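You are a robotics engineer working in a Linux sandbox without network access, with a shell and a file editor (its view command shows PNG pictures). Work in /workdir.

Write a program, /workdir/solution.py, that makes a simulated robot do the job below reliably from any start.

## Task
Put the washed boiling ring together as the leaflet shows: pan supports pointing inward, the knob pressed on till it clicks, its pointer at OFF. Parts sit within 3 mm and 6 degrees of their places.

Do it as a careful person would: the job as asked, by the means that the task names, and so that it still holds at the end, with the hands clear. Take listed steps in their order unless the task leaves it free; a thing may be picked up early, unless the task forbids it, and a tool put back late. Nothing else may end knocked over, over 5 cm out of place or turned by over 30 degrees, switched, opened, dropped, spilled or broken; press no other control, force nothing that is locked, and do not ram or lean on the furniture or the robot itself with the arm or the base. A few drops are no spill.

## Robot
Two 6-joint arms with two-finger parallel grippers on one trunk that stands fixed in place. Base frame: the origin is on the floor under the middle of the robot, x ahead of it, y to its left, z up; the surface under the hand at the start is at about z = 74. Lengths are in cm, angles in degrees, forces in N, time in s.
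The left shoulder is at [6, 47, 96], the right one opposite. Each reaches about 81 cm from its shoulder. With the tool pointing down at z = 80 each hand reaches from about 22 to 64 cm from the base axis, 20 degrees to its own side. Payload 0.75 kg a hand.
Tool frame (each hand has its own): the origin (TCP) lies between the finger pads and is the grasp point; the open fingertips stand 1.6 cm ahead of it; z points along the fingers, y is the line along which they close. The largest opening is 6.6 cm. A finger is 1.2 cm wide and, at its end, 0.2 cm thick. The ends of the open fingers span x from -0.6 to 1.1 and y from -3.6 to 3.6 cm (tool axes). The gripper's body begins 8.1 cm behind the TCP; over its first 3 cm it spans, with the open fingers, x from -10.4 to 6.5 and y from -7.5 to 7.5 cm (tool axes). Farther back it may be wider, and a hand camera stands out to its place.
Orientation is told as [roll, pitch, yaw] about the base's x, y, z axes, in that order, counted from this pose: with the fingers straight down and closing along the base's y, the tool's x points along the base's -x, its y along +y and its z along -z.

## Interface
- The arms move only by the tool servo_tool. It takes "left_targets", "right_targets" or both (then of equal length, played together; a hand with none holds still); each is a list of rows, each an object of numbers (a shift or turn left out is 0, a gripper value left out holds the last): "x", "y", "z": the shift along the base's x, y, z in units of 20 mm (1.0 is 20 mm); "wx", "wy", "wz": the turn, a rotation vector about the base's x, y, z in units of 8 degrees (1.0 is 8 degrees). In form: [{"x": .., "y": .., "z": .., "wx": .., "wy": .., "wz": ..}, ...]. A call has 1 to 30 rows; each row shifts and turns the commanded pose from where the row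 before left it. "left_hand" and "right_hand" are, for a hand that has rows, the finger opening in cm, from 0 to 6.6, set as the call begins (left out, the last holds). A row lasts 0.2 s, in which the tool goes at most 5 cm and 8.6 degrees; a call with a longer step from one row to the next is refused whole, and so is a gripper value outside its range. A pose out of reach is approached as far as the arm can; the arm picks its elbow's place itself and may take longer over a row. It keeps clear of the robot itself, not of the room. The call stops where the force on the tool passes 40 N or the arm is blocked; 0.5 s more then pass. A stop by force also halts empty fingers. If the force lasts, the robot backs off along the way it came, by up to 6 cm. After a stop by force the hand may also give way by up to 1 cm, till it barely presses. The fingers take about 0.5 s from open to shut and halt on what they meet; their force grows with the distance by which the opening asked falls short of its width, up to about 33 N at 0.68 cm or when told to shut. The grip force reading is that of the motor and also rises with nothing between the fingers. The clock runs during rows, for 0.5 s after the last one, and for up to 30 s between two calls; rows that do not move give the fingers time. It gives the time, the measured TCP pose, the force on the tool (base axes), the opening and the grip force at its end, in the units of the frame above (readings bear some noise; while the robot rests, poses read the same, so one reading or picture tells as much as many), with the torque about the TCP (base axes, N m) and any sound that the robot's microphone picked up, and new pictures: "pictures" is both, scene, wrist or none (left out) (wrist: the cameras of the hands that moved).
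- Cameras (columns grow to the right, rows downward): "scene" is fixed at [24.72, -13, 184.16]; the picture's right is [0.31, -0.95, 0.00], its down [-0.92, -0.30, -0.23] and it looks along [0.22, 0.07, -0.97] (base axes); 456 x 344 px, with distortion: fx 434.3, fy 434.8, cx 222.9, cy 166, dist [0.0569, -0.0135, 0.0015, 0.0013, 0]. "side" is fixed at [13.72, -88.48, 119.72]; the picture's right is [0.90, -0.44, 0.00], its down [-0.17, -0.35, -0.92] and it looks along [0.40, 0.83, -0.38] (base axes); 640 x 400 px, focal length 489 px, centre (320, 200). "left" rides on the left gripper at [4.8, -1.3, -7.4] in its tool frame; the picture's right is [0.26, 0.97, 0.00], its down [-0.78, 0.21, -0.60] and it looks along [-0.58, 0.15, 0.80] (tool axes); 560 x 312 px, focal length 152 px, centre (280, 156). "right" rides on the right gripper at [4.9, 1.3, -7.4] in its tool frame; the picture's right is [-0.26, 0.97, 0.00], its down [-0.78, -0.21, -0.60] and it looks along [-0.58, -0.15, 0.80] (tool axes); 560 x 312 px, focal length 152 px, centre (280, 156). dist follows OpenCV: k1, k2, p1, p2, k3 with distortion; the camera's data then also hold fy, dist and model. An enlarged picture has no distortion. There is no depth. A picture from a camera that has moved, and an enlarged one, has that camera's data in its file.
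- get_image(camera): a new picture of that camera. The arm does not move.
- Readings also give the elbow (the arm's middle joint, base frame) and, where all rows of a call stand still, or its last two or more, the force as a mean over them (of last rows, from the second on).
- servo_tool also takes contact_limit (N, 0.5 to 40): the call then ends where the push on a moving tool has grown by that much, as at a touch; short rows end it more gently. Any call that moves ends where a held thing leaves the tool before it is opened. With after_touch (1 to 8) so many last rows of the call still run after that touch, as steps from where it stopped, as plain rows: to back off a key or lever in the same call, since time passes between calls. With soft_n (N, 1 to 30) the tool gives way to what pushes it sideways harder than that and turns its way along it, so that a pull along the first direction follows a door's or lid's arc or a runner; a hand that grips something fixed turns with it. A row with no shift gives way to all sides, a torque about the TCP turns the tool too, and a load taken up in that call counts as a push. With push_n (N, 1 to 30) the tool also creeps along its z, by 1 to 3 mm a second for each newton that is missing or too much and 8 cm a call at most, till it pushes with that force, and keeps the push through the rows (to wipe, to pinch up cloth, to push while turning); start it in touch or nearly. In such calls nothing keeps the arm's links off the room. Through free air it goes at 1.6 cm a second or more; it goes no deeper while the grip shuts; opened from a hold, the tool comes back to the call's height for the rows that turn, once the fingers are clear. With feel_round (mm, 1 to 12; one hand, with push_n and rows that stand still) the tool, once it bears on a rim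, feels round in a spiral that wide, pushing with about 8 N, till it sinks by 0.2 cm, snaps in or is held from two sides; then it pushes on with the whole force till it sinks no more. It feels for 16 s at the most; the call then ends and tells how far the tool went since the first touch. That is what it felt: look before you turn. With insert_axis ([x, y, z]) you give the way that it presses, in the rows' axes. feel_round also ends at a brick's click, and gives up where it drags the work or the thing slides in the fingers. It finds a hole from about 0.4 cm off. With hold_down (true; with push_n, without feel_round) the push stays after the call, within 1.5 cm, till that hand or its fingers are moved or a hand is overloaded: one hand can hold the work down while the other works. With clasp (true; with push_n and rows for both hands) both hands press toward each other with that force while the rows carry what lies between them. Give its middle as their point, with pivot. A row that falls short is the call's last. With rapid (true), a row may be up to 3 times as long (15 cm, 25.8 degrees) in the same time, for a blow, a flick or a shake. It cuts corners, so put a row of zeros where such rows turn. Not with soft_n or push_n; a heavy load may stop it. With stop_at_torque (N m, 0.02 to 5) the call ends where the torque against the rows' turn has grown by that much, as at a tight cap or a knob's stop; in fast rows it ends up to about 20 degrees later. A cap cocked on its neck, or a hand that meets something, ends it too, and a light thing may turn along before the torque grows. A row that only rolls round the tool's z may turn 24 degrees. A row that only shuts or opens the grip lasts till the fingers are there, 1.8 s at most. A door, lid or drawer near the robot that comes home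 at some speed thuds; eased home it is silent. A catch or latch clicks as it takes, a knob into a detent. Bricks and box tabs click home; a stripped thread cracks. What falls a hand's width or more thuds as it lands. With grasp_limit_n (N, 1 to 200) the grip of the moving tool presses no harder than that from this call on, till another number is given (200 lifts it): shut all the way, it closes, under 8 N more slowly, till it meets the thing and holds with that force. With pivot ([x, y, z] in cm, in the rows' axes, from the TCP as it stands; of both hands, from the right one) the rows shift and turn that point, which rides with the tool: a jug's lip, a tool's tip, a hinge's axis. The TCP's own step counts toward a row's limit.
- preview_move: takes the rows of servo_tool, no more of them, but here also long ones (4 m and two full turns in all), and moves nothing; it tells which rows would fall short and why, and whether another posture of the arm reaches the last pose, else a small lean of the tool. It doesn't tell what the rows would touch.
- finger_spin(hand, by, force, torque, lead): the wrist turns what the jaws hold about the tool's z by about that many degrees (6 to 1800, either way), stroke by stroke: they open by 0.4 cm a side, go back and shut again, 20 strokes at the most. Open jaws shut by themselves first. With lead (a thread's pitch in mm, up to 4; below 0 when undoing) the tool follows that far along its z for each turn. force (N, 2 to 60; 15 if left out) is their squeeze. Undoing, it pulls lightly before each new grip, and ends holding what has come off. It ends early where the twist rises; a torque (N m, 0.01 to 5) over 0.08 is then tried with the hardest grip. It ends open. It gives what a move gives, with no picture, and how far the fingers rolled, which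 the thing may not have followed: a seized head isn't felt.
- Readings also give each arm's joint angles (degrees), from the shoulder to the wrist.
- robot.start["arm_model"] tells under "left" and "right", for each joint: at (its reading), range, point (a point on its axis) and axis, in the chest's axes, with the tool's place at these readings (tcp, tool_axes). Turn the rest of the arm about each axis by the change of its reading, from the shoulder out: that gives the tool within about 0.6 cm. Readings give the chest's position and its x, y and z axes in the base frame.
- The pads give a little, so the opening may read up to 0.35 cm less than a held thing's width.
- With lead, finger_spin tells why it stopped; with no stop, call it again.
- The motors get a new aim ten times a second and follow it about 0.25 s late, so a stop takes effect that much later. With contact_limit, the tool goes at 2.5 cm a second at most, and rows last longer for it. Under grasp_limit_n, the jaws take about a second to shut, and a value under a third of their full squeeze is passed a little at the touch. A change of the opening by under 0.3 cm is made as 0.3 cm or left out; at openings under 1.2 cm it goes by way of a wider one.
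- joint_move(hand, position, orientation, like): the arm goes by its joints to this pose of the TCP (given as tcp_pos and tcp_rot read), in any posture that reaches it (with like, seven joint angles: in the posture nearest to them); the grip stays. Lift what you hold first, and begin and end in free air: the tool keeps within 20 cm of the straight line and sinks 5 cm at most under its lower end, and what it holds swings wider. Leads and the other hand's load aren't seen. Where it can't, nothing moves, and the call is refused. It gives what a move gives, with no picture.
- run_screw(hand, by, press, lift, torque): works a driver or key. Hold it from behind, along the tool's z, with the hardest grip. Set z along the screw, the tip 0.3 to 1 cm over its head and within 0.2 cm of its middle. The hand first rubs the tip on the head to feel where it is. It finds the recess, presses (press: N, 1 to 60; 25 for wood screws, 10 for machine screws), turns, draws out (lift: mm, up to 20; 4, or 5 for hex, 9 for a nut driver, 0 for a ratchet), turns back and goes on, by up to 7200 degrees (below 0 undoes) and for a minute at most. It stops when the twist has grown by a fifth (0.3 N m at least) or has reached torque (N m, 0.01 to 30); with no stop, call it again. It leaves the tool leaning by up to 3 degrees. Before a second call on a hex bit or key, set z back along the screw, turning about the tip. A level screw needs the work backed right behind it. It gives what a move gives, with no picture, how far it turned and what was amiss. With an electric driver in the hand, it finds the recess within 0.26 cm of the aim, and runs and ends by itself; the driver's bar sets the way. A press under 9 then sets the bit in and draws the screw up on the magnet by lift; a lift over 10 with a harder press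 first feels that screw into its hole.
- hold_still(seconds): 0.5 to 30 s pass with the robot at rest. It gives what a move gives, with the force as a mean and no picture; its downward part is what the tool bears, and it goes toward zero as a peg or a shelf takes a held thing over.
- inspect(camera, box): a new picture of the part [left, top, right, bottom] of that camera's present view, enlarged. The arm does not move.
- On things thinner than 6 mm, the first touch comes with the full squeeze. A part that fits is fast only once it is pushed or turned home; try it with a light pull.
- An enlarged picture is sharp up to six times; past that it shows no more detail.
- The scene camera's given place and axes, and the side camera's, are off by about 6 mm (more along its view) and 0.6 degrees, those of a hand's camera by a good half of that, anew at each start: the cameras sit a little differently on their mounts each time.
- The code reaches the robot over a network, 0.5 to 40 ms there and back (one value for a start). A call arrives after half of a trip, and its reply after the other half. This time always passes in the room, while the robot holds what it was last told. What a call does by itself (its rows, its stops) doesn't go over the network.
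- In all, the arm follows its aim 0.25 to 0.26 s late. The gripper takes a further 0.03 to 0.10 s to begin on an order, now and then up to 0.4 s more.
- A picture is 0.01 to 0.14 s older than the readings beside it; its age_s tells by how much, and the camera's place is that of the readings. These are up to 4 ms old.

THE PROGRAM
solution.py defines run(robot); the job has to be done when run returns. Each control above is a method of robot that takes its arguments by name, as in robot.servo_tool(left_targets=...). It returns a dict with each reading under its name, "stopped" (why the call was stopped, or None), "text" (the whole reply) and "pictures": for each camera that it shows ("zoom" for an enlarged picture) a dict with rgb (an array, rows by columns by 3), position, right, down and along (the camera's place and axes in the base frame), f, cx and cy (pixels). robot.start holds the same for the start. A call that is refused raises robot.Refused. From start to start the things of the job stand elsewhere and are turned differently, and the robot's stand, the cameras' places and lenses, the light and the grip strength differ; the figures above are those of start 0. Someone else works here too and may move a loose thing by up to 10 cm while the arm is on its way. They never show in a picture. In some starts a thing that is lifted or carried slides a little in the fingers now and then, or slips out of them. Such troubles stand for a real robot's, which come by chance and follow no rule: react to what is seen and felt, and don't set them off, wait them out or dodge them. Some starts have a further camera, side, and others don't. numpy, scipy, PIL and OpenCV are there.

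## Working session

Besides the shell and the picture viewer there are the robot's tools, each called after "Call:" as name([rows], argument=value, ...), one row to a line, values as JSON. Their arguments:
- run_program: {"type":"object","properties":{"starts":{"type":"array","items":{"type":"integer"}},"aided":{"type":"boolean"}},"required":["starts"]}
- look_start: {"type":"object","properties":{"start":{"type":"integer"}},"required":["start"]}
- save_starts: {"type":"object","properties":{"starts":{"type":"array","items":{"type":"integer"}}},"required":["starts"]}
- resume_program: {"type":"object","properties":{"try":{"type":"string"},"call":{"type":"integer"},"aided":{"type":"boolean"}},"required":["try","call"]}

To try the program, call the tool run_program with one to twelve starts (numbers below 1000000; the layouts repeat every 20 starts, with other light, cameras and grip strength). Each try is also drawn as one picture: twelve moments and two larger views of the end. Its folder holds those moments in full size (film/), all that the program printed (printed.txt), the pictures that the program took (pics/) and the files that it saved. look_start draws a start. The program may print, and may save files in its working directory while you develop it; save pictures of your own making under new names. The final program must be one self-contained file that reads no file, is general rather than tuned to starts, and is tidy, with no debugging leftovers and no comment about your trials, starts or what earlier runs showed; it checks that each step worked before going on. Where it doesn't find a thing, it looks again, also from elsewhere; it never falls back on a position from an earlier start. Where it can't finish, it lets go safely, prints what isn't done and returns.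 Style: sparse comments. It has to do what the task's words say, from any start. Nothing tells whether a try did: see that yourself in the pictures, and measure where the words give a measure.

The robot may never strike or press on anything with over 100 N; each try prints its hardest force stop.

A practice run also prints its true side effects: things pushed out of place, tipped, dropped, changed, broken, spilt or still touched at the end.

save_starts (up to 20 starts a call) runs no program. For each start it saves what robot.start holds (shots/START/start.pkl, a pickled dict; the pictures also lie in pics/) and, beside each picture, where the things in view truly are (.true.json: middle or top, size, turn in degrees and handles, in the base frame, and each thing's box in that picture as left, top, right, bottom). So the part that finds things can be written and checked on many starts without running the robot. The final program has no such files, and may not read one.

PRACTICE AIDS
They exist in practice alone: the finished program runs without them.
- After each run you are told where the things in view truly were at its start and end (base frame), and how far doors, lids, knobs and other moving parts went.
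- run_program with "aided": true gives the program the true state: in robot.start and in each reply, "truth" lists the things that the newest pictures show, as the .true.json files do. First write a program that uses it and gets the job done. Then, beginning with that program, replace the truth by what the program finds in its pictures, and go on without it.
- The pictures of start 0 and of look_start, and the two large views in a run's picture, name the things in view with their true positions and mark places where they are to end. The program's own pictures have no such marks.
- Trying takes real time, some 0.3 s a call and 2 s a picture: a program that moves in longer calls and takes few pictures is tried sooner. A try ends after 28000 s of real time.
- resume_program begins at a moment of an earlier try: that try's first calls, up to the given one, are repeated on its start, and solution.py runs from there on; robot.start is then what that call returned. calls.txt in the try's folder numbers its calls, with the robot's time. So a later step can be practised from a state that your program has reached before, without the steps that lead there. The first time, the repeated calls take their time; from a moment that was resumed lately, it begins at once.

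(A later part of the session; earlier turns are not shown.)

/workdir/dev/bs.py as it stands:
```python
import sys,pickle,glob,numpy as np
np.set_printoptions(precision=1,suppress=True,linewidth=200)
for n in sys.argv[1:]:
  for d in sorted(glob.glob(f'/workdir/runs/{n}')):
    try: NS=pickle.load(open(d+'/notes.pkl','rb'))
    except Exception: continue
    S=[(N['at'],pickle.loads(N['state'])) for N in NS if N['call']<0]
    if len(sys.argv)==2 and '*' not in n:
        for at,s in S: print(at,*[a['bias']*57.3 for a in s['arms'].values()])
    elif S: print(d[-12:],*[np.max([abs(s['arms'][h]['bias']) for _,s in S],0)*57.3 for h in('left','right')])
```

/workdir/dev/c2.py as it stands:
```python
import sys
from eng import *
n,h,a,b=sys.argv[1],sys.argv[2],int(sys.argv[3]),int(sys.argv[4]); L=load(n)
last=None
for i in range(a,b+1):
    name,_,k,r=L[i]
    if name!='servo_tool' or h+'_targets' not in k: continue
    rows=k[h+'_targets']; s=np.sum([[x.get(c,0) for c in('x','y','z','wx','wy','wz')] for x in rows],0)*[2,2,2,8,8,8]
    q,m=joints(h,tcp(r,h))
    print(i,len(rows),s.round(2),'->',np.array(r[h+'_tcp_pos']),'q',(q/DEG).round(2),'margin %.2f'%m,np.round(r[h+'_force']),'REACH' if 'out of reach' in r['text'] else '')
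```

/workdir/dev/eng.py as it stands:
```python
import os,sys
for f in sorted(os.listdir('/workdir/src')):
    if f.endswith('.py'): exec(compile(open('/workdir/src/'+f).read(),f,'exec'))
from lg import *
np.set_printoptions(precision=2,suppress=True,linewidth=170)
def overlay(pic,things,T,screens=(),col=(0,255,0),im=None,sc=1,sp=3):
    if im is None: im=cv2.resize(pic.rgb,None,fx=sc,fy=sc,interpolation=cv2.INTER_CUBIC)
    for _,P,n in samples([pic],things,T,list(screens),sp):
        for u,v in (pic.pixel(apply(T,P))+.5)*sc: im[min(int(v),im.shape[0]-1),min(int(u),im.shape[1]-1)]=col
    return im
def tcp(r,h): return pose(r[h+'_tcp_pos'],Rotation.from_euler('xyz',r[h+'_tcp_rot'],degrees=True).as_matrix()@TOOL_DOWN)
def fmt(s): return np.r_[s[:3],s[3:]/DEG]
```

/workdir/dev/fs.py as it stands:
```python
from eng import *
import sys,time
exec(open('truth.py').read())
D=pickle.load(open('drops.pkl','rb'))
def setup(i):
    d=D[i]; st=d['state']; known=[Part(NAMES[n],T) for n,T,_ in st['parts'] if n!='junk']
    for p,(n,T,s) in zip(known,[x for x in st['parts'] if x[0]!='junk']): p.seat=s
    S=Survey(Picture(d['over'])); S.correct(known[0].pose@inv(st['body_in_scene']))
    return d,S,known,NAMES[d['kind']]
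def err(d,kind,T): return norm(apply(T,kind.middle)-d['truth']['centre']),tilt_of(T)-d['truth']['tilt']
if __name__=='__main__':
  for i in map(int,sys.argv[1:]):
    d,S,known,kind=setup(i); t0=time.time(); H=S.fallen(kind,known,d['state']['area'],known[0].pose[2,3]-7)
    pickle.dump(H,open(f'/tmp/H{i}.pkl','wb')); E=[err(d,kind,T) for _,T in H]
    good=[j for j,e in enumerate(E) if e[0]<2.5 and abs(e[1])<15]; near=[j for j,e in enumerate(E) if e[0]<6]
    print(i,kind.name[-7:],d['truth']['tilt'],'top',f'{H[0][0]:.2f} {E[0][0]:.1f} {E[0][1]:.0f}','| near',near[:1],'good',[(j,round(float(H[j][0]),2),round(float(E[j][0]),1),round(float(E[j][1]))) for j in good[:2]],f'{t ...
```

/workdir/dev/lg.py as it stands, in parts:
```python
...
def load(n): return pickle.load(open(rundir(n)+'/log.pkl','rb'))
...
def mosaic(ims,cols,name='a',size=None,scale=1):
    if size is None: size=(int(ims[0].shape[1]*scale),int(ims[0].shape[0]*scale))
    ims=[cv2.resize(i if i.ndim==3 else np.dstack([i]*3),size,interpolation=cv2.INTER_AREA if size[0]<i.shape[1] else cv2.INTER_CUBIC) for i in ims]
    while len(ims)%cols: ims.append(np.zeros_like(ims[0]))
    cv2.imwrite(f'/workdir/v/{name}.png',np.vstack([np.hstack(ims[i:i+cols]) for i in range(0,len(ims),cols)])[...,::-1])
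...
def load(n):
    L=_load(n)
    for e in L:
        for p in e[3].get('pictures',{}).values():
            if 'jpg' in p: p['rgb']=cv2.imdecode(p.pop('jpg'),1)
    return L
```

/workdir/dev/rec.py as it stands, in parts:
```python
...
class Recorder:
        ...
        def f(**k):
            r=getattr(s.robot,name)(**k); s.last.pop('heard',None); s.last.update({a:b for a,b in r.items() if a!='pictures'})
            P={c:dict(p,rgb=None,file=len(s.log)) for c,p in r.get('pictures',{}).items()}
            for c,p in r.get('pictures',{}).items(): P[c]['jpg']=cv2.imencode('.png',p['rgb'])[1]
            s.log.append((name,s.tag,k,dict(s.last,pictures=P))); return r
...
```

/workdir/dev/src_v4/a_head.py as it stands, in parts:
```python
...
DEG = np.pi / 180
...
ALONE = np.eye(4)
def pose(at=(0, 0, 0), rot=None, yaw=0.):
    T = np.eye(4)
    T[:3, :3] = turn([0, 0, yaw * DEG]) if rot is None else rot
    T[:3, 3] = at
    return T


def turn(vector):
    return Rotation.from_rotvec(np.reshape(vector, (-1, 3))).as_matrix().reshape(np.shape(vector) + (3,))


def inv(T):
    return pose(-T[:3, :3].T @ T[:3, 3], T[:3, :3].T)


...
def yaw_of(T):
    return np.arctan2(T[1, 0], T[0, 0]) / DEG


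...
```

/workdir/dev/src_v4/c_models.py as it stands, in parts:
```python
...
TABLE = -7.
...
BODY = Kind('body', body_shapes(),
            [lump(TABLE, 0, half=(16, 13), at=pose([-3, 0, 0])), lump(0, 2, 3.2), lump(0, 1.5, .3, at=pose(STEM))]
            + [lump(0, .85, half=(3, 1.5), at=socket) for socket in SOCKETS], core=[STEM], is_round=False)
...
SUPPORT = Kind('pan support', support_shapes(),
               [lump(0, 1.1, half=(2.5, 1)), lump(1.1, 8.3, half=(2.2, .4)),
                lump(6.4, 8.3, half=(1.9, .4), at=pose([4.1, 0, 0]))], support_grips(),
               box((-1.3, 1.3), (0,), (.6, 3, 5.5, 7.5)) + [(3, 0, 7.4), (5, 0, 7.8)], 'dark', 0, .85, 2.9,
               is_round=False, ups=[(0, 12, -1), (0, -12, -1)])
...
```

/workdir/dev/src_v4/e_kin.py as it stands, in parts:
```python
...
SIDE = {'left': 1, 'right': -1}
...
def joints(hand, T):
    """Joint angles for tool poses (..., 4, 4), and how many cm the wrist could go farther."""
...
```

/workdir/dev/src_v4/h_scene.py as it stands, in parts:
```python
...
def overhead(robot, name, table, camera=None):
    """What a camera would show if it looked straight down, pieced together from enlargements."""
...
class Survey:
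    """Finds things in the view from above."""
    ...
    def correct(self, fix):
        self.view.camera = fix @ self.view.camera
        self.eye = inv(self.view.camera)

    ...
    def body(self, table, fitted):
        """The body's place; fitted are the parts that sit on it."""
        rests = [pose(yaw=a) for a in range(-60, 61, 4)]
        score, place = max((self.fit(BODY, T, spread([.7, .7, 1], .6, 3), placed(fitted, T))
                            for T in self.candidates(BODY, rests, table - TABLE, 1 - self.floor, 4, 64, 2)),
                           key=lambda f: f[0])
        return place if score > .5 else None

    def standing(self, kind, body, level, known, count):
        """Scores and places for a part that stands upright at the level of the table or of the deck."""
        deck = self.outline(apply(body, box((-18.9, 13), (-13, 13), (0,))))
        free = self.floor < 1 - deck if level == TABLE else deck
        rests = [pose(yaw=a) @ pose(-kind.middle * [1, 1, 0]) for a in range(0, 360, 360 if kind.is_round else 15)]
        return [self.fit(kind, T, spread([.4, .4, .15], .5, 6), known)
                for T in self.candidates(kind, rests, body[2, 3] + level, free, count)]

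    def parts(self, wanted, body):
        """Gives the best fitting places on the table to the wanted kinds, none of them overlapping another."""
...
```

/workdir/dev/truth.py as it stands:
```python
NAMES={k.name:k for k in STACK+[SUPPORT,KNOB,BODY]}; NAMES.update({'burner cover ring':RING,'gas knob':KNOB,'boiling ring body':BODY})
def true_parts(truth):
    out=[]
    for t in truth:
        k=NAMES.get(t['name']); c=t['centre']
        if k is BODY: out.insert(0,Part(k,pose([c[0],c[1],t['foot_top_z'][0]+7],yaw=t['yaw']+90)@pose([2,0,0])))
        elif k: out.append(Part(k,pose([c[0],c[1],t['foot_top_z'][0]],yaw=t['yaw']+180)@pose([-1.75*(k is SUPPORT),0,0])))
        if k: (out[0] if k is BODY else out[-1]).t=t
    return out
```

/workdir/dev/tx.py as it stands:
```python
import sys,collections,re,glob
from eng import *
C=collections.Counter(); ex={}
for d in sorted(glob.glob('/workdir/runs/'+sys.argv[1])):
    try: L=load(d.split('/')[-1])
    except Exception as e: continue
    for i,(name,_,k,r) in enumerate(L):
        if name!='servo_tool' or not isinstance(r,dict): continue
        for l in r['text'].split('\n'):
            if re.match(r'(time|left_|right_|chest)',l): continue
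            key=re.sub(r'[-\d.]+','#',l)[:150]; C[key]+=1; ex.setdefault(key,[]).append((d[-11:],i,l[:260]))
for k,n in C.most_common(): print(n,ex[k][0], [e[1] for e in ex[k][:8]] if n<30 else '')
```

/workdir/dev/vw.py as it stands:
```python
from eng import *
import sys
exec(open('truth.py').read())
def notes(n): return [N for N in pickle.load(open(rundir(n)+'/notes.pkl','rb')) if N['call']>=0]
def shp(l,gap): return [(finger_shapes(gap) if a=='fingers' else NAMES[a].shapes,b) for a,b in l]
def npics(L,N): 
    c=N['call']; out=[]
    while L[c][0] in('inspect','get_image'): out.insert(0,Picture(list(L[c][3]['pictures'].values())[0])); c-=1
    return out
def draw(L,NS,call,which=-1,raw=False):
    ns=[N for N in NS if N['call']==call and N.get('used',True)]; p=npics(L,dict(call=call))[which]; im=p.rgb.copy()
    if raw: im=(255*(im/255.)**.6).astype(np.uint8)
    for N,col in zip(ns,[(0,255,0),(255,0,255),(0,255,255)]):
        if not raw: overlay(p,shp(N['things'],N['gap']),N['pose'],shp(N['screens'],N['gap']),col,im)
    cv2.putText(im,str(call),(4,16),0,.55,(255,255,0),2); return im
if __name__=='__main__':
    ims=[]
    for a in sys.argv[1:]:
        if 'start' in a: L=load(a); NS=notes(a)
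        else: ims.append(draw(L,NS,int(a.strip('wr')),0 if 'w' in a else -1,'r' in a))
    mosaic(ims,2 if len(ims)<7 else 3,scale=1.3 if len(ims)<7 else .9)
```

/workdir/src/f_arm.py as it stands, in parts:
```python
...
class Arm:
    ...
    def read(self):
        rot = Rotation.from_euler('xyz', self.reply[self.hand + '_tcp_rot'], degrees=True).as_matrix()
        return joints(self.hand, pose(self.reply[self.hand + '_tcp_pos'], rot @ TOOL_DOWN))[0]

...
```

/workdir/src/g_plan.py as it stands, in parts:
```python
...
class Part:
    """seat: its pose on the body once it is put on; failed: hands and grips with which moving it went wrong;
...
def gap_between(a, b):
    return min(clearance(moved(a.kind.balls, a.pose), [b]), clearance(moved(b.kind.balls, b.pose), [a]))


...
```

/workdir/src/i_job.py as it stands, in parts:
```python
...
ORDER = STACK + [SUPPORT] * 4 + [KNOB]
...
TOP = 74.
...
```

```bash
cd /workdir; ls runs | tail -3; grep 'Looking\|EXAMINE\|TAKE\|FAILED\|LAY' runs/038_start14/dbg.txt | cut -c1-170; cd dev; python bs.py '038*'
```

```text
036_start11
037_start13
038_start14
TAKE drip dish left lean 0 w 0.3 cost 0.2 at [35.21 34.84 73.90] tilt 0.3 yaw -0.0 #50 t=91
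TAKE burner head left lean -21 w 2.6 cost 0.3 at [61.76 23.84 74.03] tilt 0.4 yaw -0.0 #96 t=153
TAKE large flame crown right lean -21 w 1.8 cost 2.1 at [35.90 -19.83 74.11] tilt 0.4 yaw 0.0 #158 t=254
TAKE cover ring right lean -21 w 1.7 cost 0.9 at [57.68 -20.66 74.16] tilt 0.6 yaw 0.0 #231 t=341
Looking again: the right arm stopped: stopped in row 9 (right hand): the held thing left the tool; the commanded pose is now the measured one.
  EXAMINE #278 cover ring True 252 m0.89 [56.7 -22.2 74.7] 0; 251 m0.88 [56.7 -22.2 74.7] 0  TRUE c[10.43 -23.18 -6.60] err[-0.02 0.01 0.29] tilt 0
TAKE cover ring right lean -21 w 1.7 cost 0.8 at [56.66 -22.24 74.30] tilt 0.0 yaw 52.7 #278 t=414
TAKE small flame crown left lean -21 w 4.6 cost 0.6 at [65.36 38.24 73.97] tilt 0.1 yaw 0.0 #325 t=481
TAKE burner cap left lean -21 w 5.0 cost 0.5 at [56.77 39.05 74.05] tilt 0.1 yaw -0.0 #381 t=553
TAKE pan support right lean -39 w 4.4 cost 3.2 at [66.84 -19.74 74.06] tilt 0.5 yaw 77.0 #435 t=655
TAKE pan support right lean 7 w 0.8 cost 4.7 RELAY at [34.83 -32.12 74.13] tilt 0.2 yaw 86.0 #487 t=717
 LAY [35.86 2.25 81.10] tilt 0.0 yaw -87.8 #507
TAKE pan support left lean 33 w 4.4 cost 1.8 at [35.93 2.11 81.10] tilt 0.0 yaw -87.8 #524 t=809
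TAKE pan support right lean -14 w 0.8 cost 0.3 at [49.62 -34.65 74.12] tilt 0.2 yaw 95.1 #579 t=894
TAKE pan support right lean 33 w 4.4 cost 1.7 at [44.39 -30.42 74.15] tilt 0.3 yaw 94.6 #622 t=947
TAKE knob right lean 14 w 3.6 cost 0.9 at [46.90 -18.12 74.15] tilt 0.2 yaw -132.4 #671 t=1010
/038_start14 [0.8 2.3 2.1 1.1 1.5 1.5] [0.8 2.4 2.1 1.3 1.5 1.5]
```

Call:
run_program(starts=[15,17,18,19], aided=true)

```text
start 15: the program ran to its end; ended at 1273 s after 807 calls; force stops 0; side effects: none; picture: runs/039_start15/film.png
truly, at the start (base frame, cm): boiling ring body middle [51.4, -7.9, 78.5], turned -90.0 degrees; pan support middle [30.7, -41.1, 78.1], turned -88.0 degrees; pan support middle [43.4, -37.5, 78.1], turned -92.0 degrees; pan support middle [50.4, -41.8, 78.1], turned -86.0 degrees; pan support middle [68.5, -36.2, 78.1], turned -117.0 degrees; drip dish middle [35.8, 16.0, 74.9], turned -89.0 degrees; burner head middle [56.7, 13.4, 76.5], turned -79.0 degrees; large flame crown middle [34.9, -28.7, 75.1], turned -89.0 degrees; burner cover ring middle [55.5, -29.2, 74.4], turned -86.0 degrees; small flame crown middle [53.9, 27.8, 75.7], turned 174.0 degrees; burner cap middle [63.8, 25.8, 74.8], turned 122.0 degrees; gas knob middle [44.9, -26.0, 75.1], turned 116.0 degrees
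truly, at the end (base frame, cm): boiling ring body middle [51.4, -7.9, 78.5], turned -90.0 degrees; pan support middle [60.5, -0.9, 85.1], turned 45.0 degrees; pan support middle [46.3, -15.0, 85.1], turned -135.0 degrees; pan support middle [46.3, -0.8, 85.1], turned 135.0 degrees; pan support middle [60.4, -14.9, 85.1], turned -45.0 degrees; drip dish middle [53.4, -7.8, 81.9], turned -131.0 degrees; burner head middle [53.5, -7.9, 83.9], turned -45.0 degrees; large flame crown middle [53.5, -8.0, 84.9], turned -17.0 degrees; burner cover ring middle [53.5, -8.0, 85.8], turned -154.0 degrees; small flame crown middle [53.6, -7.9, 85.5], turned 85.0 degrees; burner cap middle [53.7, -7.9, 87.4], turned 134.0 degrees; gas knob middle [37.7, -7.9, 82.1], turned -90.0 degrees
Looking again: the right arm stopped: stopped in row 9 (right hand): the held thing left the tool; the command
Looking again: the pan support is not where it was.
The boiling ring is put together.
 cpu 211

start 17: the program ran to its end; ended at 1098 s after 704 calls; force stops 0; side effects: none; picture: runs/039_start17/film.png
truly, at the start (base frame, cm): boiling ring body middle [47.9, 2.4, 78.5], turned -91.0 degrees; pan support middle [34.1, -31.1, 78.1], turned -67.0 degrees; pan support middle [41.4, -32.0, 78.1], turned -92.0 degrees; pan support middle [52.5, -30.4, 78.1], turned -98.0 degrees; pan support middle [60.3, -31.2, 78.1], turned -77.0 degrees; drip dish middle [33.7, 31.4, 74.9], turned 111.0 degrees; burner head middle [54.3, 24.1, 76.5], turned -90.0 degrees; large flame crown middle [37.7, -18.3, 75.1], turned -87.0 degrees; burner cover ring middle [59.1, -18.7, 74.4], turned 177.0 degrees; small flame crown middle [50.5, 34.3, 75.7], turned 28.0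 degrees; burner cap middle [65.2, 21.9, 74.8], turned 176.0 degrees; gas knob middle [49.1, -18.8, 75.1], turned -47.0 degrees
truly, at the end (base frame, cm): boiling ring body middle [47.9, 2.4, 78.5], turned -91.0 degrees; pan support middle [57.0, 9.3, 85.1], turned 44.0 degrees; pan support middle [42.8, -4.6, 85.1], turned -136.0 degrees; pan support middle [56.9, -4.8, 85.1], turned -46.0 degrees; pan support middle [43.0, 9.6, 85.1], turned 134.0 degrees; drip dish middle [50.0, 2.3, 81.9], turned 25.0 degrees; burner head middle [49.9, 2.3, 83.9], turned -71.0 degrees; large flame crown middle [49.9, 2.3, 84.9], turned 172.0 degrees; burner cover ring middle [49.9, 2.4, 85.8], turned -155.0 degrees; small flame crown middle [49.9, 2.3, 85.5], turned -56.0 degrees; burner cap middle [49.8, 2.3, 87.4], turned 175.0 degrees; gas knob middle [34.2, 2.6, 82.1], turned -90.0 degrees
The boiling ring is put together.
 cpu 186

start 18: the program ran to its end; ended at 1109 s after 770 calls; force stops 0; side effects: none; picture: runs/039_start18/film.png
truly, at the start (base frame, cm): boiling ring body middle [45.5, 15.5, 78.5], turned -90.0 degrees; pan support middle [27.6, -12.9, 78.1], turned -84.0 degrees; pan support middle [37.2, -16.0, 78.1], turned -96.0 degrees; pan support middle [49.6, -16.5, 78.1], turned -98.0 degrees; pan support middle [65.0, -4.7, 78.1], turned -90.0 degrees; drip dish middle [39.3, 40.4, 74.9], turned -90.0 degrees; burner head middle [55.6, 38.5, 76.5], turned -80.0 degrees; large flame crown middle [35.7, -4.8, 75.1], turned -90.0 degrees; burner cover ring middle [56.5, -5.0, 74.4], turned -90.0 degrees; small flame crown middle [67.1, 39.6, 75.7], turned 108.0 degrees; burner cap middle [60.8, 54.0, 74.8], turned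 -66.0 degrees; gas knob middle [45.8, -3.5, 75.1], turned -143.0 degrees
truly, at the end (base frame, cm): boiling ring body middle [45.5, 15.5, 78.5], turned -90.0 degrees; pan support middle [54.5, 8.5, 85.1], turned -44.0 degrees; pan support middle [54.4, 22.5, 85.1], turned 45.0 degrees; pan support middle [40.5, 8.4, 85.1], turned -135.0 degrees; pan support middle [40.3, 22.5, 85.1], turned 135.0 degrees; drip dish middle [47.6, 15.4, 81.9], turned -68.0 degrees; burner head middle [47.5, 15.6, 83.9], turned -110.0 degrees; large flame crown middle [47.6, 15.7, 84.9], turned -20.0 degrees; burner cover ring middle [47.6, 15.6, 85.8], turned -72.0 degrees; small flame crown middle [47.6, 15.5, 85.5], turned 78.0 degrees; burner cap middle [47.7, 15.5, 87.4], turned -105.0 degrees; gas knob middle [31.8, 15.5, 82.1], turned -90.0 degrees
Looking again: the right arm stopped: stopped in row 22 (right hand): the arm was blocked; the commanded pose
The boiling ring is put together.
 cpu 152

start 19: the program ran to its end; ended at 1050 s after 657 calls; force stops 1, the hardest at 40 N; side effects: none; picture: runs/039_start19/film.png
truly, at the start (base frame, cm): boiling ring body middle [46.9, -8.7, 78.5], turned -92.0 degrees; pan support middle [34.7, -41.1, 78.1], turned -116.0 degrees; pan support middle [42.6, -41.7, 78.1], turned -95.0 degrees; pan support middle [46.8, -36.9, 78.1], turned -89.0 degrees; pan support middle [70.2, -35.5, 78.1], turned -117.0 degrees; drip dish middle [37.0, 19.0, 74.9], turned -167.0 degrees; burner head middle [54.2, 14.3, 76.5], turned -90.0 degrees; large flame crown middle [37.8, -29.7, 75.1], turned -91.0 degrees; burner cover ring middle [58.2, -34.6, 74.4], turned -126.0 degrees; small flame crown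 middle [66.1, 23.6, 75.7], turned 172.0 degrees; burner cap middle [64.1, 9.4, 74.8], turned 175.0 degrees; gas knob middle [46.6, -25.8, 75.1], turned -178.0 degrees
truly, at the end (base frame, cm): boiling ring body middle [46.9, -8.7, 78.5], turned -92.0 degrees; pan support middle [56.2, -2.0, 85.1], turned 43.0 degrees; pan support middle [42.1, -1.6, 85.1], turned 133.0 degrees; pan support middle [55.7, -16.0, 85.1], turned -47.0 degrees; pan support middle [41.6, -15.6, 85.1], turned -137.0 degrees; drip dish middle [48.9, -8.8, 81.9], turned -65.0 degrees; burner head middle [49.0, -8.8, 83.9], turned -50.0 degrees; large flame crown middle [49.0, -8.8, 84.9], turned -24.0 degrees; burner cover ring middle [49.0, -8.8, 85.8], turned -126.0 degrees; small flame crown middle [49.0, -8.9, 85.5], turned -180.0 degrees; burner cap middle [49.1, -8.9, 87.4], turned 174.0 degrees; gas knob middle [33.2, -8.2, 82.1], turned -92.0 degrees
Looking again: the left arm stopped: stopped in row 3 (left hand): the force on the tool passed its limit at 4
The boiling ring is put together.
 cpu 202
```

```bash
cd /workdir; for s in 15 18 19; do echo == $s; grep -B3 -A1 'Looking' runs/039_start$s/dbg.txt | cut -c1-190; done; cd dev; python tx.py '039*' | tail -n +3 | cut -c1-250
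```

```text
== 15
   lifted #213 burden 12.71 of 15.10
   load #216 m=0.93 n=296 q=0.74/0.74 d[0.0 0.0 0.0 -0.3 -0.2 0.1] gap 1.52 [2.05 -21.34 -4.33] tilt 0.7 yaw -119.9  TRUE c[2.00 -21.30 -4.00] err[0.06 -0.04 0.10] tilt 1
 SEAT [0.00 0.00 4.42] tilt 0.0 yaw 180.0 #216
Looking again: the right arm stopped: stopped in row 9 (right hand): the held thing left the tool; the commanded pose is now the measured one.
  anyhow #231 cover ring 1.42 [54 -30 75] 1; 1.40 [54 -30 75] 3; 1.38 [54 -30 76] 2; 1.38 [53 -30 76] 1
--
   dip #666 short 0.01 F [-6 -8 -0]
TAKE pan support left lean -28 w 0.8 cost 0.5 at [39.80 -4.68 81.03] tilt 0.0 yaw -26.5 #673 t=1051
   see_part FAILED #677 m=0.50 n=288 q=0.27/0.33 WIDE d[0.3 -0.0 0.2 3.5 -0.1 -1.1]  TRUE c[-12.30 1.50 4.30] err[0.11 0.68 -0.15] tilt 11 yaw -26
Looking again: the pan support is not where it was.
  anyhow #689 pan support 1.18 [42 -5 85] 0; 1.17 [42 -5 85] 0; 1.03 [40 -5 87] 25; 1.00 [42 -6 87] 156
== 18
   body #47 m=0.81 n=1035 q=0.56 d[0.6 -1.3 -0.4 0.9 4.4 -4.0]
   body #47 m=0.78 n=980 q=0.55 d[-0.2 0.2 0.1 0.2 0.8 0.1]
   body #47 m=0.80 n=883 q=0.54 d[0.1 -0.0 0.1 -0.8 -0.5 0.6]
Looking again: the right arm stopped: stopped in row 22 (right hand): the arm was blocked; the commanded pose is now the measured one.
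  view #61 found 10 of 11
== 19
   CHECK pan support OK #521 m=0.90 n=407 q=0.72/0.64 d[-0.1 -0.0 -0.1 -0.6 0.0 0.3] [-8.35 -8.37 -0.05] tilt 0.6 yaw 45.3  TRUE c[-7.06 -7.08 4.10] err[-0.09 -0.02 -0.00] tilt 0 yaw 45
TAKE pan support left lean -7 w 0.8 cost 3.1 at [75.63 42.92 75.09] tilt 33.0 yaw 97.8 #523 t=812
   part #529 m=0.69 n=235 q=0.46/0.39 d[0.1 0.2 -0.9 8.0 0.1 -2.2] [26.00 52.17 -6.64] tilt 25.9 yaw 96.8  TRUE c[7.06 7.02 4.10] err[17.23 45.83 -6.63] tilt 0 yaw -135
Looking again: the left arm stopped: stopped in row 3 (left hand): the force on the tool passed its limit at 40 N (the readings are from after the stop); the commanded pose is now the measur
  anyhow #541 pan support 1.23 [43 -42 78] 1; 1.22 [43 -42 78] 0; 1.12 [44 -43 79] 89; 1.12 [43 -42 79] 142
407 ('039_start18', 48, 'stops so far: 1') 
66 ('039_start19', 531, 'stops so far: 1, the hardest at 40 N') 
4 ('039_start15', 793, 'heard: snap') [793, 690, 754, 643]
1 ('039_start15', 218, 'stopped in row 9 (right hand): the held thing left the tool; the commanded pose is now the measured one') [218]
1 ('039_start18', 48, 'stopped in row 22 (right hand): the arm was blocked; the commanded pose is now the measured one') [48]
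1 ('039_start19', 531, 'stopped in row 3 (left hand): the force on the tool passed its limit at 40 N (the readings are from after the stop); the commanded pose is now the measured one') [531]
```

```bash
cd /workdir; echo == 19; grep 'view\|anyhow\|EXAMINE\|SURVEY' runs/039_start19/dbg.txt | cut -c1-260; echo == 18;  grep 'view\|anyhow\|EXAMINE\|SURVEY' runs/039_start18/dbg.txt | cut -c1-260; echo == 15; grep -B7 -A8 '#677' runs/039_start15/dbg.txt | cut -c1-200; cd dev; python c2.py 039_start18 right 36 52; python vw.py 039_start19 529w 529
```

```text
== 19
  view #44 found 10 of 11
  anyhow #44 pan support 1.13 [73 50 80] 125; 1.13 [73 50 80] 116; 1.10 [73 34 79] 129; 1.09 [73 38 80] 37
  EXAMINE #53 pan support True 160 m0.79 [71.6 44.4 79.2] 39; 115 m0.60 [71.5 49.9 79.2] 40  TRUE c[22.22 -25.97 -2.90] err[-0.54 79.28 1.19] tilt 0 yaw 65
SURVEY #53 t=138 knob [46.8 -25.7 75.0]; er head [53.8 14.7 76.4]; e crown [38.0 -29.7 75.0]; e crown [65.5 24.3 75.5]; support [70.8 -35.0 78.0]; ner cap [63.8 10.0 74.7]; er ring [58.6 -34.3 74.4]; ip dish [36.4 19.1 74.5]; support [47.3 -36.8 78.0]; support
  anyhow #541 pan support 1.23 [43 -42 78] 1; 1.22 [43 -42 78] 0; 1.12 [44 -43 79] 89; 1.12 [43 -42 79] 142
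  EXAMINE #549 pan support True 261 m0.88 [42.8 -41.7 77.9] 0; 261 m0.88 [42.8 -41.7 77.9] 0  TRUE c[-5.15 -33.13 -2.90] err[-0.24 -0.21 -0.10] tilt 0 yaw 87
SURVEY #549 t=884 knob [46.8 -25.7 75.0]; support [42.8 -41.7 77.9]
== 18
  view #61 found 10 of 11
  anyhow #61 pan support 1.39 [28 -14 80] 30; 1.35 [28 -15 78] 173; 1.31 [27 -13 78] 0; 1.30 [27 -13 79] 148
  EXAMINE #70 pan support True 218 m0.88 [27.9 -13.0 78.1] 0; 218 m0.88 [27.9 -13.0 78.1] 0  TRUE c[-19.90 -28.40 -2.90] err[-0.14 0.06 0.03] tilt 0 yaw 96
SURVEY #70 t=146 e crown [66.6 40.2 75.6]; er head [55.0 39.0 76.6]; ner cap [60.0 54.6 74.9]; e crown [35.5 -4.8 75.3]; er ring [56.5 -4.8 74.6]; support [37.1 -16.1 78.2]; ip dish [38.6 40.7 74.8]; knob [45.6 -3.4 75.1]; support [65.1 -4.4 78.2]; support [49
== 15
   part #650 m=0.91 n=275 q=0.77/0.77 d[-0.0 -0.0 0.0 0.0 0.1 -0.0] [-2.74 -35.62 -7.10] tilt 0.4 yaw 93.9  TRUE c[-3.00 -33.90 -2.90] err[0.13 -0.01 -0.03] tilt 0 yaw 94
   lifted #654 burden 10.66 of 15.10
   load #657 m=0.88 n=260 q=0.70/0.70 d[-0.0 -0.0 0.0 0.0 0.1 -0.1] gap 0.76 [-2.93 -35.56 -4.37] tilt 0.7 yaw 94.3  TRUE c[-3.20 -33.80 -0.20] err[0.17 -0.06 0.00] tilt 0 yaw 94
 LAY [39.70 -4.41 81.03] tilt 0.0 yaw -26.5 #657
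   load #664 m=0.91 n=259 q=0.70/0.70 d[-0.0 0.0 0.0 0.0 0.1 0.1] gap 0.76 [-14.00 3.41 2.14] tilt 0.2 yaw -26.3  TRUE c[-12.20 2.70 6.40] err[-0.23 -0.08 -0.12] tilt 0 yaw -26
   dip #666 short 0.01 F [-6 -8 -0]
TAKE pan support left lean -28 w 0.8 cost 0.5 at [39.80 -4.68 81.03] tilt 0.0 yaw -26.5 #673 t=1051
   see_part FAILED #677 m=0.50 n=288 q=0.27/0.33 WIDE d[0.3 -0.0 0.2 3.5 -0.1 -1.1]  TRUE c[-12.30 1.50 4.30] err[0.11 0.68 -0.15] tilt 11 yaw -26
Looking again: the pan support is not where it was.
  anyhow #689 pan support 1.18 [42 -5 85] 0; 1.17 [42 -5 85] 0; 1.03 [40 -5 87] 25; 1.00 [42 -6 87] 156
   body #694 m=0.81 n=1757 q=0.57 d[-0.1 -0.1 -0.0 -0.1 0.0 0.0]
   body #698 m=0.88 n=1333 q=0.64 d[-0.1 -0.1 -0.0 -0.1 -0.2 -0.1]
  EXAMINE #698 pan support True 187 m0.88 [41.5 -5.4 85.0] 0; 186 m0.88 [41.5 -5.4 85.0] 0  TRUE c[-12.00 2.20 4.10] err[-0.04 0.09 -0.10] tilt 0 yaw -26
SURVEY #698 t=1114 knob [44.8 -26.1 75.1]; support [41.5 -5.4 85.0]
TAKE pan support left lean -28 w 0.8 cost 1.5 at [39.94 -4.58 80.86] tilt 0.5 yaw -26.5 #699 t=1127
   part #703 m=0.85 n=284 q=0.60/0.60 d[0.2 -0.0 0.3 -0.4 -0.2 0.2] [-13.43 2.99 0.10] tilt 0.4 yaw -26.2  TRUE c[-12.00 2.20 4.10] err[0.11 0.02 0.16] tilt 0 yaw -26
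38 27 [  5.8    3.13   0.42  15.26 -21.86  61.97] -> [45.05  6.47 95.05] q [ 49.37  54.19  28.73  15.84  71.87 -73.7 ] margin 0.70 [-0.  0. -1.] 
42 30 [ -3.41   1.45   0.04   1.28  22.53 -71.34] -> [41.78  7.56 94.3 ] q [57.62 59.42 17.49 -2.9  82.08  9.38] margin 0.09 [ 5.  8. -1.] 
43 21 [ -2.04   0.69   0.67  10.25   7.31 -51.12] -> [39.81  7.8  96.56] q [ 62.27  60.03  12.42 -12.83  87.6   60.97] margin 0.00 [-1. -2.  1.] 
44 5 [-0.17  0.57 -1.62  4.31  1.91 -6.6 ] -> [39.78  8.38 95.05] q [ 62.32  57.49  20.52 -12.25  81.54  70.22] margin 0.20 [4. 8. 6.] 
48 30 [-13.47 -56.85  14.19 -13.01  16.83   0.99] -> [ 52.11 -27.03 109.42] q [ 25.12  43.32  15.33  -5.05 122.15  25.2 ] margin 0.04 [-0.  2.  0.] 
49 3 [-0.63 -0.23  0.48  0.42 -0.39 -0.29] -> [ 52.68 -27.68 109.27] q [ 24.26  44.4   13.54  -5.34 122.46  25.67] margin 0.01 [ 3.  1. -1.] 
50 30 [-28.06 -21.69  -0.45   5.3    2.29   0.21] -> [ 23.64 -49.7  110.87] q [-11.42 -33.32 110.83   2.49 102.39  -6.7 ] margin 21.47 [ 4. -0.  4.] 
51 5 [-4.33 -0.15 -3.49  0.86 -0.32 -0.45] -> [ 19.28 -49.86 107.43] q [-16.97 -42.76 122.57   3.33 100.17 -11.71] margin 26.41 [ 2. -0.  4.] 
```

View /workdir/v/a.png

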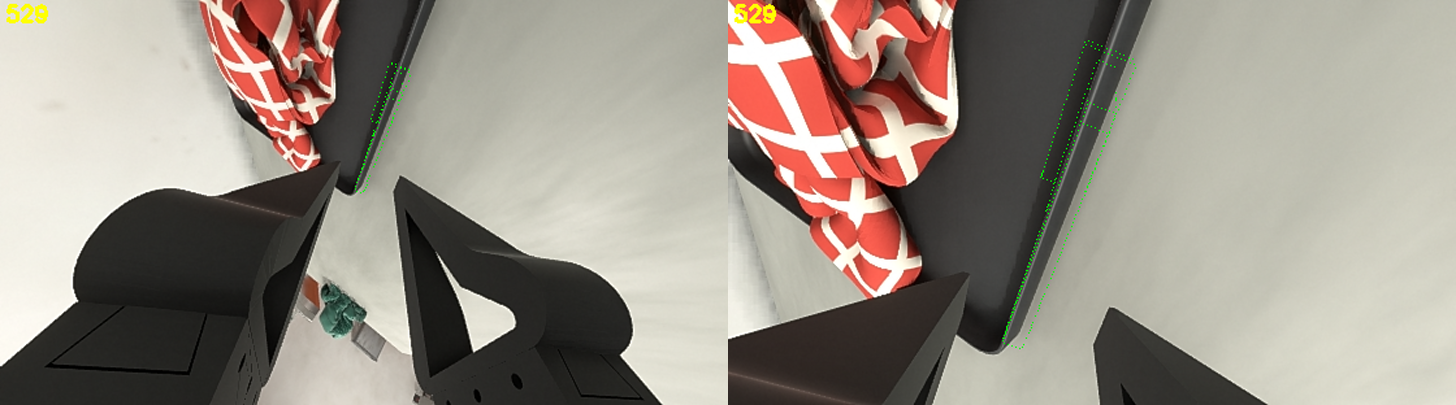

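```bash
cd /workdir/dev; cat hs.py | head -40; cat > ov.py <<'E'
# rebuilds the first overhead view of a run
from eng import *
exec(open('truth.py').read())
class Replay:
    def __init__(s,L,i): s.L,s.i=L,i
    def get_image(s,camera): r=s.L[s.i][3]; s.i+=1; return r
    def inspect(s,camera,box): r=s.L[s.i][3]; s.i+=1; return r
def first(n):
    L=load(n); i=next(i for i,e in enumerate(L) if e[0]=='get_image' and e[2].get('camera')=='scene')
    return L,overhead(Replay(L,i),'scene',TOP)
if __name__=='__main__':
    ims=[]
    for n in sys.argv[1:]:
        L,v=first(n); S=Survey(v); B=Part(BODY,S.body(TOP,[])); tp=true_parts(L[0][3]['truth']); Bt=[t for t in tp if t.kind is BODY][0]
        B0=pose([*B.pose[:2,3],81],yaw=yaw_of(B.pose)); S.correct(Bt.pose@inv(B.pose)); B=Bt
        P=S.parts(ORDER,B); im=v.rgb.copy()
        for p in P: overlay(v,[(p.kind.shapes,ALONE)],S.eye@p.pose,im=im)
        print(n,len(P))
        for sc,T in sorted(S.standing(SUPPORT,B.pose,TABLE,[B],19),key=lambda f:-f[0])[:10]: print('  %.2f'%sc,T[:2,3],round(yaw_of(T)),[round(float(gap_between(Part(SUPPORT,T),p)),1) for p in P if gap_between(Part(SUPPORT,T),p)<1])
        print('  true',[(t.pose[:2,3].round(1),round(yaw_of(t.pose))) for t in tp if t.kind is SUPPORT])
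        ims.append(im)
    mosaic(ims,1)
E
python ov.py 039_start19 039_start18
```

```text
from fs import *
def views(d,known):
    out=[]
    for V in d['views']:
        eye=inv(V['camera']); out.append(([Picture(p) for p in V['pics']],V['camera'],[(finger_shapes(V['gap']),V['fingers'])]+[(p.kind.shapes,eye@p.pose) for p in known if norm((eye@p.pose)[:3,3])<35]))
    return out
def trace(kind,T,VS):
    cov=spread([.6,.6,1.3],8); M=pose(kind.middle); cov=carried(kind.doubt(T@M,cov),inv(M)); fs=[]
    for j,(pics,cam,scr) in enumerate(VS):
        f=Fit(pics,[(kind.shapes,ALONE)],inv(cam)@T,cov,scr,2); T=cam@f.pose; fs.append(f)
        cov=4*f.cov+carried(kind.doubt(T@M,spread(.25,2)),inv(M))
    return T,fs
if __name__=='__main__':
  ims=[]
  for i in map(int,sys.argv[1:]):
    d,S,known,kind=setup(i); H=pickle.load(open(f'/tmp/H{i}.pkl','rb')); VS=views(d,known); t0=time.time()
    H=[h for h in H if err(d,kind,h[1])[0]<7][:20]; R=[]
    for sc,T in H:
        T,fs=trace(kind,T,VS); R.append((sum(f.quality*min(1,f.count/60) for f in fs),sc,T,fs))
    if not R: print(i,'none'); continue
    R.sort(key=lambda r:-r[0]); E=[err(d,kind,r[2]) for r in R]; ok=[e[0]<.9 and abs(e[1])<5 for e in E]
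    ds=lambda j:f"{R[j][0]:.2f} o{R[j][1]:.2f} m"+'/'.join(f'{f.match:.2f}' for f in R[j][3])+f" n{R[j][3][0].count} e{E[j][0]:.1f} {E[j][1]:.0f}"
    o=ok.index(not ok[0]) if (not ok[0]) in ok else None
    print(i,kind.name[-7:],d['truth']['tilt'],len(H),'OK ' if ok[0] else 'BAD',ds(0),'|',ds(o) if o is not None else '',f'{time.time()-t0:.0f}s',flush=True)
    pickle.dump([(r[0],r[1],r[2]) for r in R],open(f'/tmp/R{i}.pkl','wb'))
039_start19 10
  1.32 [ 69.62 -37.17] 63 [-0.6]
  1.18 [ 46.91 -38.8 ] 91 [-0.6]
  1.17 [ 34.   -42.81] 63 [-0.6]
  1.04 [ 42.49 -43.68] 85 []
  0.98 [ 69.61 -37.16] -117 [-0.5]
  0.89 [ 46.89 -38.86] -89 [-0.5]
  0.85 [ 42.46 -43.71] -94 []
  0.82 [37.61 10.62] -177 [-0.7]
  0.82 [29.3  20.14] -96 [-0.8]
  0.81 [ 34.   -42.82] -117 [-0.5]
  true [(array([ 33.9, -42.7]), 64), (array([ 42.4, -43.4]), 85), (array([ 46.8, -38.6]), 91), (array([ 69.4, -37.1]), 63)]
039_start18 11
  1.34 [ 36.76 -18.03] 84 [-0.6]
  1.33 [ 27.5  -14.89] 96 [-0.6]
  1.30 [65.08 -6.79] 89 [-0.6]
  1.29 [ 49.27 -18.67] 81 [-0.6]
  0.93 [ 36.37 -17.62] -85 [-0.5]
  0.89 [ 49.24 -18.65] -99 [-0.5]
  0.87 [65.09 -6.8 ] -91 [-0.5]
  0.85 [ 27.86 -14.92] -96 [-0.5]
  0.84 [31.9  38.48] -70 [-0.8]
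  0.84 [ 27.71 -16.94] 86 [-0.5]
  true [(array([ 27.8, -14.6]), 96), (array([ 37. , -17.7]), 84), (array([ 49.4, -18.2]), 82), (array([65. , -6.4]), 90)]
```

View /workdir/v/a.png

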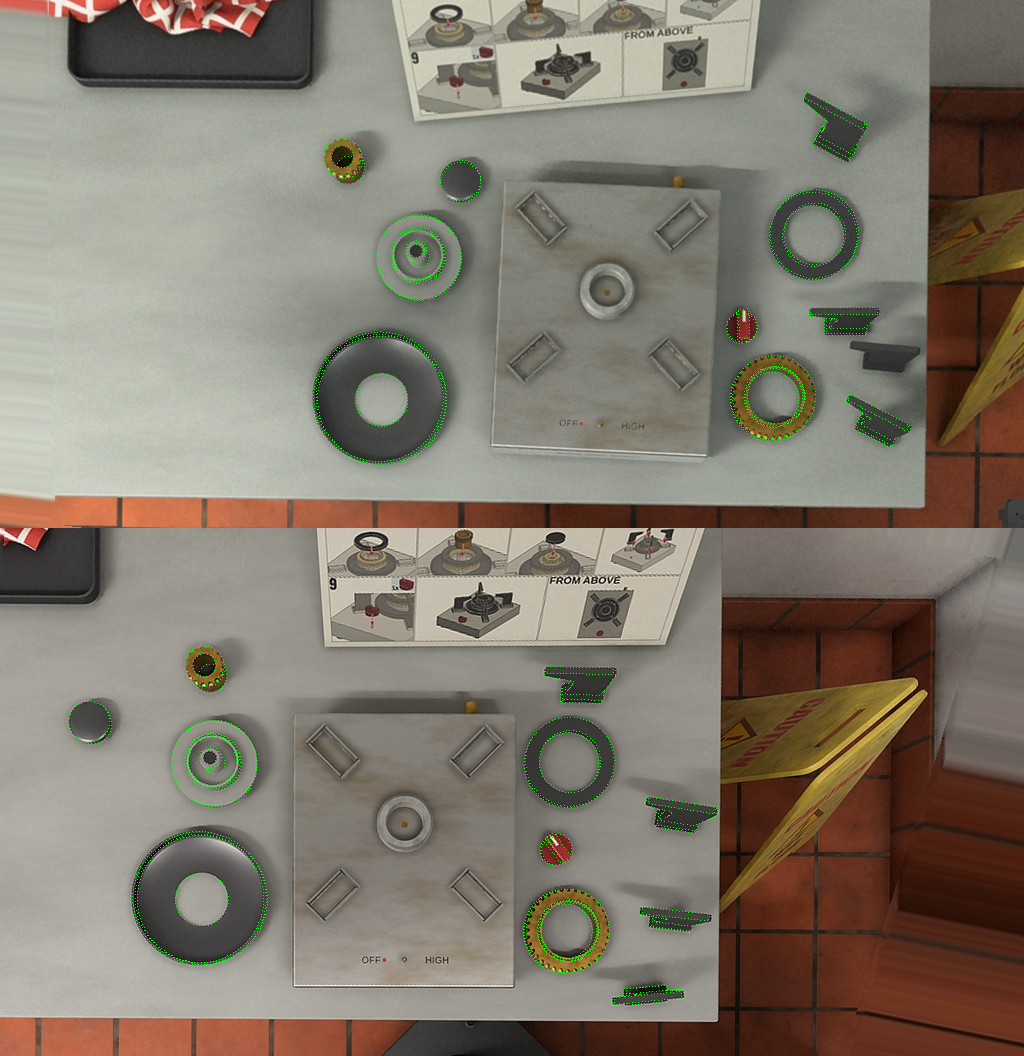

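```bash
cd /workdir/dev; python - <<'E'
from eng import *
L=load('039_start18')
for i in (37,38,42,43,44,48,49,50):
    r=L[i][3]
    if 'right_tcp_pos' in r: print(i,[v for k,v in r.items() if 'joint' in k and 'right' in k],r['right_elbow'],round(r['time'],1))
rows=L[48][2]['right_targets']; T=tcp(L[44][3],'right')
for j,x in enumerate(rows):
    T=pose(T[:3,3]+2*np.array([x['x'],x['y'],x['z']]),turn(8*DEG*np.array([x['wx'],x['wy'],x['wz']]))@T[:3,:3]); q,m=joints('right',T)
    if j%3==0: print(j+1,T[:3,3],(q/DEG).round(0),m.round(1))
import glob
for d in sorted(glob.glob('/workdir/runs/03[0-9]*')):
    try: L=load(d.split('/')[-1])
    except Exception: continue
    bad=[(i,h[0],v[3]) for i,e in enumerate(L) if e[0]=='servo_tool' for h in SIDE for k,v in e[3].items() if k.startswith(h+'_joint') and v[3]<16]
    if bad: print(d[-12:],len(bad),bad[:6])
E
grep -n 'right joint\|joint 3\|range' /workdir/start0/*.txt 2>/dev/null | head -3
```

```text
37 [[56.7, 53.8, 0.0, 25.5, 0.0, 91.6, 0.1], [170.0, -170.0]] [21.19, -23.8, 108.9] 63.9
38 [[49.4, 54.2, 0.0, 28.7, 15.8, 71.8, -73.8], [250.0, -100.0]] [24.1, -25.91, 108.7] 70.0
42 [[57.6, 59.8, 0.0, 16.7, -2.9, 82.5, 9.3], [20.0, 0.0]] [21.5, -22.6, 105.91] 78.0
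43 [[62.2, 60.1, 0.0, 12.3, -12.7, 87.6, 60.8], [110.0, -230.0]] [19.5, -21.41, 105.8] 82.8
44 [[62.3, 66.7, 0.0, 2.0, -12.1, 90.7, 68.2], [100.0, -240.0]] [19.89, -20.5, 102.39] 84.3
48 [[25.1, 45.6, 0.0, 10.8, -5.2, 124.5, 24.9], [150.0, -200.0]] [29.2, -36.11, 112.72] 90.9
49 [[24.3, 45.5, 0.0, 11.3, -5.4, 123.6, 25.5], [140.0, -200.0]] [29.3, -36.49, 112.8] 92.1
50 [[-11.3, -33.3, 0.0, 110.7, 2.4, 102.4, -6.6], [180.0, -160.0]] [-5.29, -44.69, 124.41] 98.6
1 [40.06  8.19 96.87] [ 62.  56.  21. -12.  81.  70.] 0.2
4 [ 44.3    1.25 100.42] [ 55.  45.  34. -11.  81.  63.] 1.2
7 [ 47.18  -6.07 103.64] [ 48.  36.  43. -10.  83.  56.] 2.4
10 [ 48.48 -13.67 106.4 ] [41. 27. 53. -9. 84. 49.] 3.9
13 [ 48.23 -21.2  108.63] [34. 18. 62. -8. 86. 42.] 5.8
16 [ 46.52 -28.3  110.26] [28.  9. 71. -6. 88. 35.] 8.0
19 [ 43.53 -34.66 111.27] [21.  1. 80. -5. 89. 27.] 10.5
22 [ 39.54 -40.02 111.61] [14. -8. 89. -4. 91. 20.] 13.4
25 [ 34.83 -44.23 111.28] [  7. -17.  98.  -2.  92.  13.] 16.5
28 [ 29.74 -47.19 110.27] [  0. -26. 107.  -1.  94.   6.] 19.9
/039_start18 4 [(43, 'r', 12.3), (44, 'r', 2.0), (48, 'r', 10.8), (49, 'r', 11.3)]
```

```bash
cd /workdir/dev; python c2.py 039_start15 right 664 676; python c2.py 039_start15 left 664 682; python - <<'E'
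from eng import *
L=load('039_start15')
for i in range(664,690):
    t=[(x['centre'],x['tilt']) for x in L[i][3].get('truth',[]) if 'support' in x['name'] and abs(x['centre'][0]-41.5)<2 and abs(x['centre'][1]+5.5)<3]
    if t: print(i,L[i][0],t)
E
python vw.py 039_start15 677w 677r
```

```text
665 4 [ 0.48 -0.19 -1.46 -0.19 -0.04 -0.25] -> [40.59 -5.01 89.03] q [ 55.39  41.1   60.89 -13.76  76.49  84.65] margin 5.60 [ 1.  1. -0.] 
666 5 [-0.05 -0.07 -0.8  -0.7   0.48 -0.  ] -> [40.58 -5.2  88.24] q [ 55.38  42.03  60.75 -14.01  76.8   84.88] margin 5.57 [-6. -8. -0.] 
667 1 [ 0.04  0.17  0.95  0.6  -0.64 -0.06] -> [40.58 -5.27 88.28] q [ 55.42  42.03  60.72 -14.23  77.03  84.97] margin 5.56 [-2. -4. -4.] 
668 4 [0. 0. 0. 0. 0. 0.] -> [40.58 -5.32 88.3 ] q [ 55.4   42.1   60.54 -14.24  77.34  85.03] margin 5.52 [-4. -6. -1.] 
669 4 [0. 0. 0. 0. 0. 0.] -> [40.62 -5.32 88.28] q [ 55.39  42.08  60.64 -14.34  77.16  85.06] margin 5.54 [4. 6. 1.] 
670 4 [0. 0. 0. 0. 0. 0.] -> [40.6  -5.37 88.29] q [ 55.39  42.11  60.56 -14.35  77.4   85.05] margin 5.53 [-4. -5. -1.] 
671 9 [-0.9   0.34  4.87  0.39 -0.53 -0.1 ] -> [39.9  -4.83 92.5 ] q [ 56.43  40.32  55.72 -14.36  83.89  84.54] margin 4.51 [ 2.  1. -3.] 
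672 30 [-15.58 -44.36  14.04   0.9   14.61  22.  ] -> [ 24.7  -48.83 108.71] q [ -3.13 -32.85 114.73  -2.33  97.14   0.38] margin 23.07 [ 4. -0.  2.] 
673 5 [-5.1  -1.02 -1.47  1.35  0.09  3.7 ] -> [ 19.47 -49.93 107.43] q [-11.45 -43.11 122.68  -0.57  99.19 -11.54] margin 26.46 [3. 0. 3.] 
674 30 [ 18.87 -52.92 -16.69  -2.94 -21.01 -25.12] -> [38.6  -4.05 91.22] q [-61.86  39.94  61.39  16.    58.12 -39.64] margin 5.71 [-4.  8.  4.] 
678 9 [-1.66  0.9   4.25 -0.71 -0.16 -0.05] -> [37.21 -3.26 93.69] q [-62.75  36.19  63.09  15.71  61.02 -39.27] margin 6.10 [  7. -12.  -1.] 
679 28 [-17.49  52.52  11.98   4.59  21.7   27.13] -> [ 19.92  49.15 107.81] q [ 11.96 -42.6  121.74  -2.27  99.36  13.99] margin 26.05 [4. 0. 3.] 
664 inspect [([41.2, -5.2, 87.4], 0)]
665 servo_tool [([41.5, -5.3, 85.9], 0)]
666 servo_tool [([41.4, -5.5, 85.2], 1)]
667 servo_tool [([41.5, -5.6, 85.2], 1)]
668 servo_tool [([41.4, -5.7, 85.1], 0)]
669 servo_tool [([41.4, -5.7, 85.1], 0)]
670 servo_tool [([41.4, -5.7, 85.1], 0)]
671 servo_tool [([41.4, -5.7, 85.1], 0)]
672 servo_tool [([41.4, -5.7, 85.1], 0)]
673 servo_tool [([41.4, -5.7, 85.1], 0)]
674 servo_tool [([41.1, -6.4, 85.3], 11)]
675 hold_still [([41.1, -6.4, 85.3], 11)]
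676 get_image [([41.1, -6.4, 85.3], 11)]
677 inspect [([41.1, -6.4, 85.3], 11)]
678 servo_tool [([41.4, -5.7, 85.2], 0)]
679 servo_tool [([41.4, -5.7, 85.1], 0)]
680 get_image [([41.4, -5.7, 85.1], 0)]
681 inspect [([41.4, -5.7, 85.1], 0)]
682 inspect [([41.4, -5.7, 85.1], 0)]
683 inspect [([41.4, -5.7, 85.1], 0)]
684 inspect [([41.4, -5.7, 85.1], 0)]
685 inspect [([41.4, -5.7, 85.1], 0)]
686 inspect [([41.4, -5.7, 85.1], 0)]
687 inspect [([41.4, -5.7, 85.1], 0)]
688 inspect [([41.4, -5.7, 85.1], 0)]
689 inspect [([41.4, -5.7, 85.1], 0)]
```

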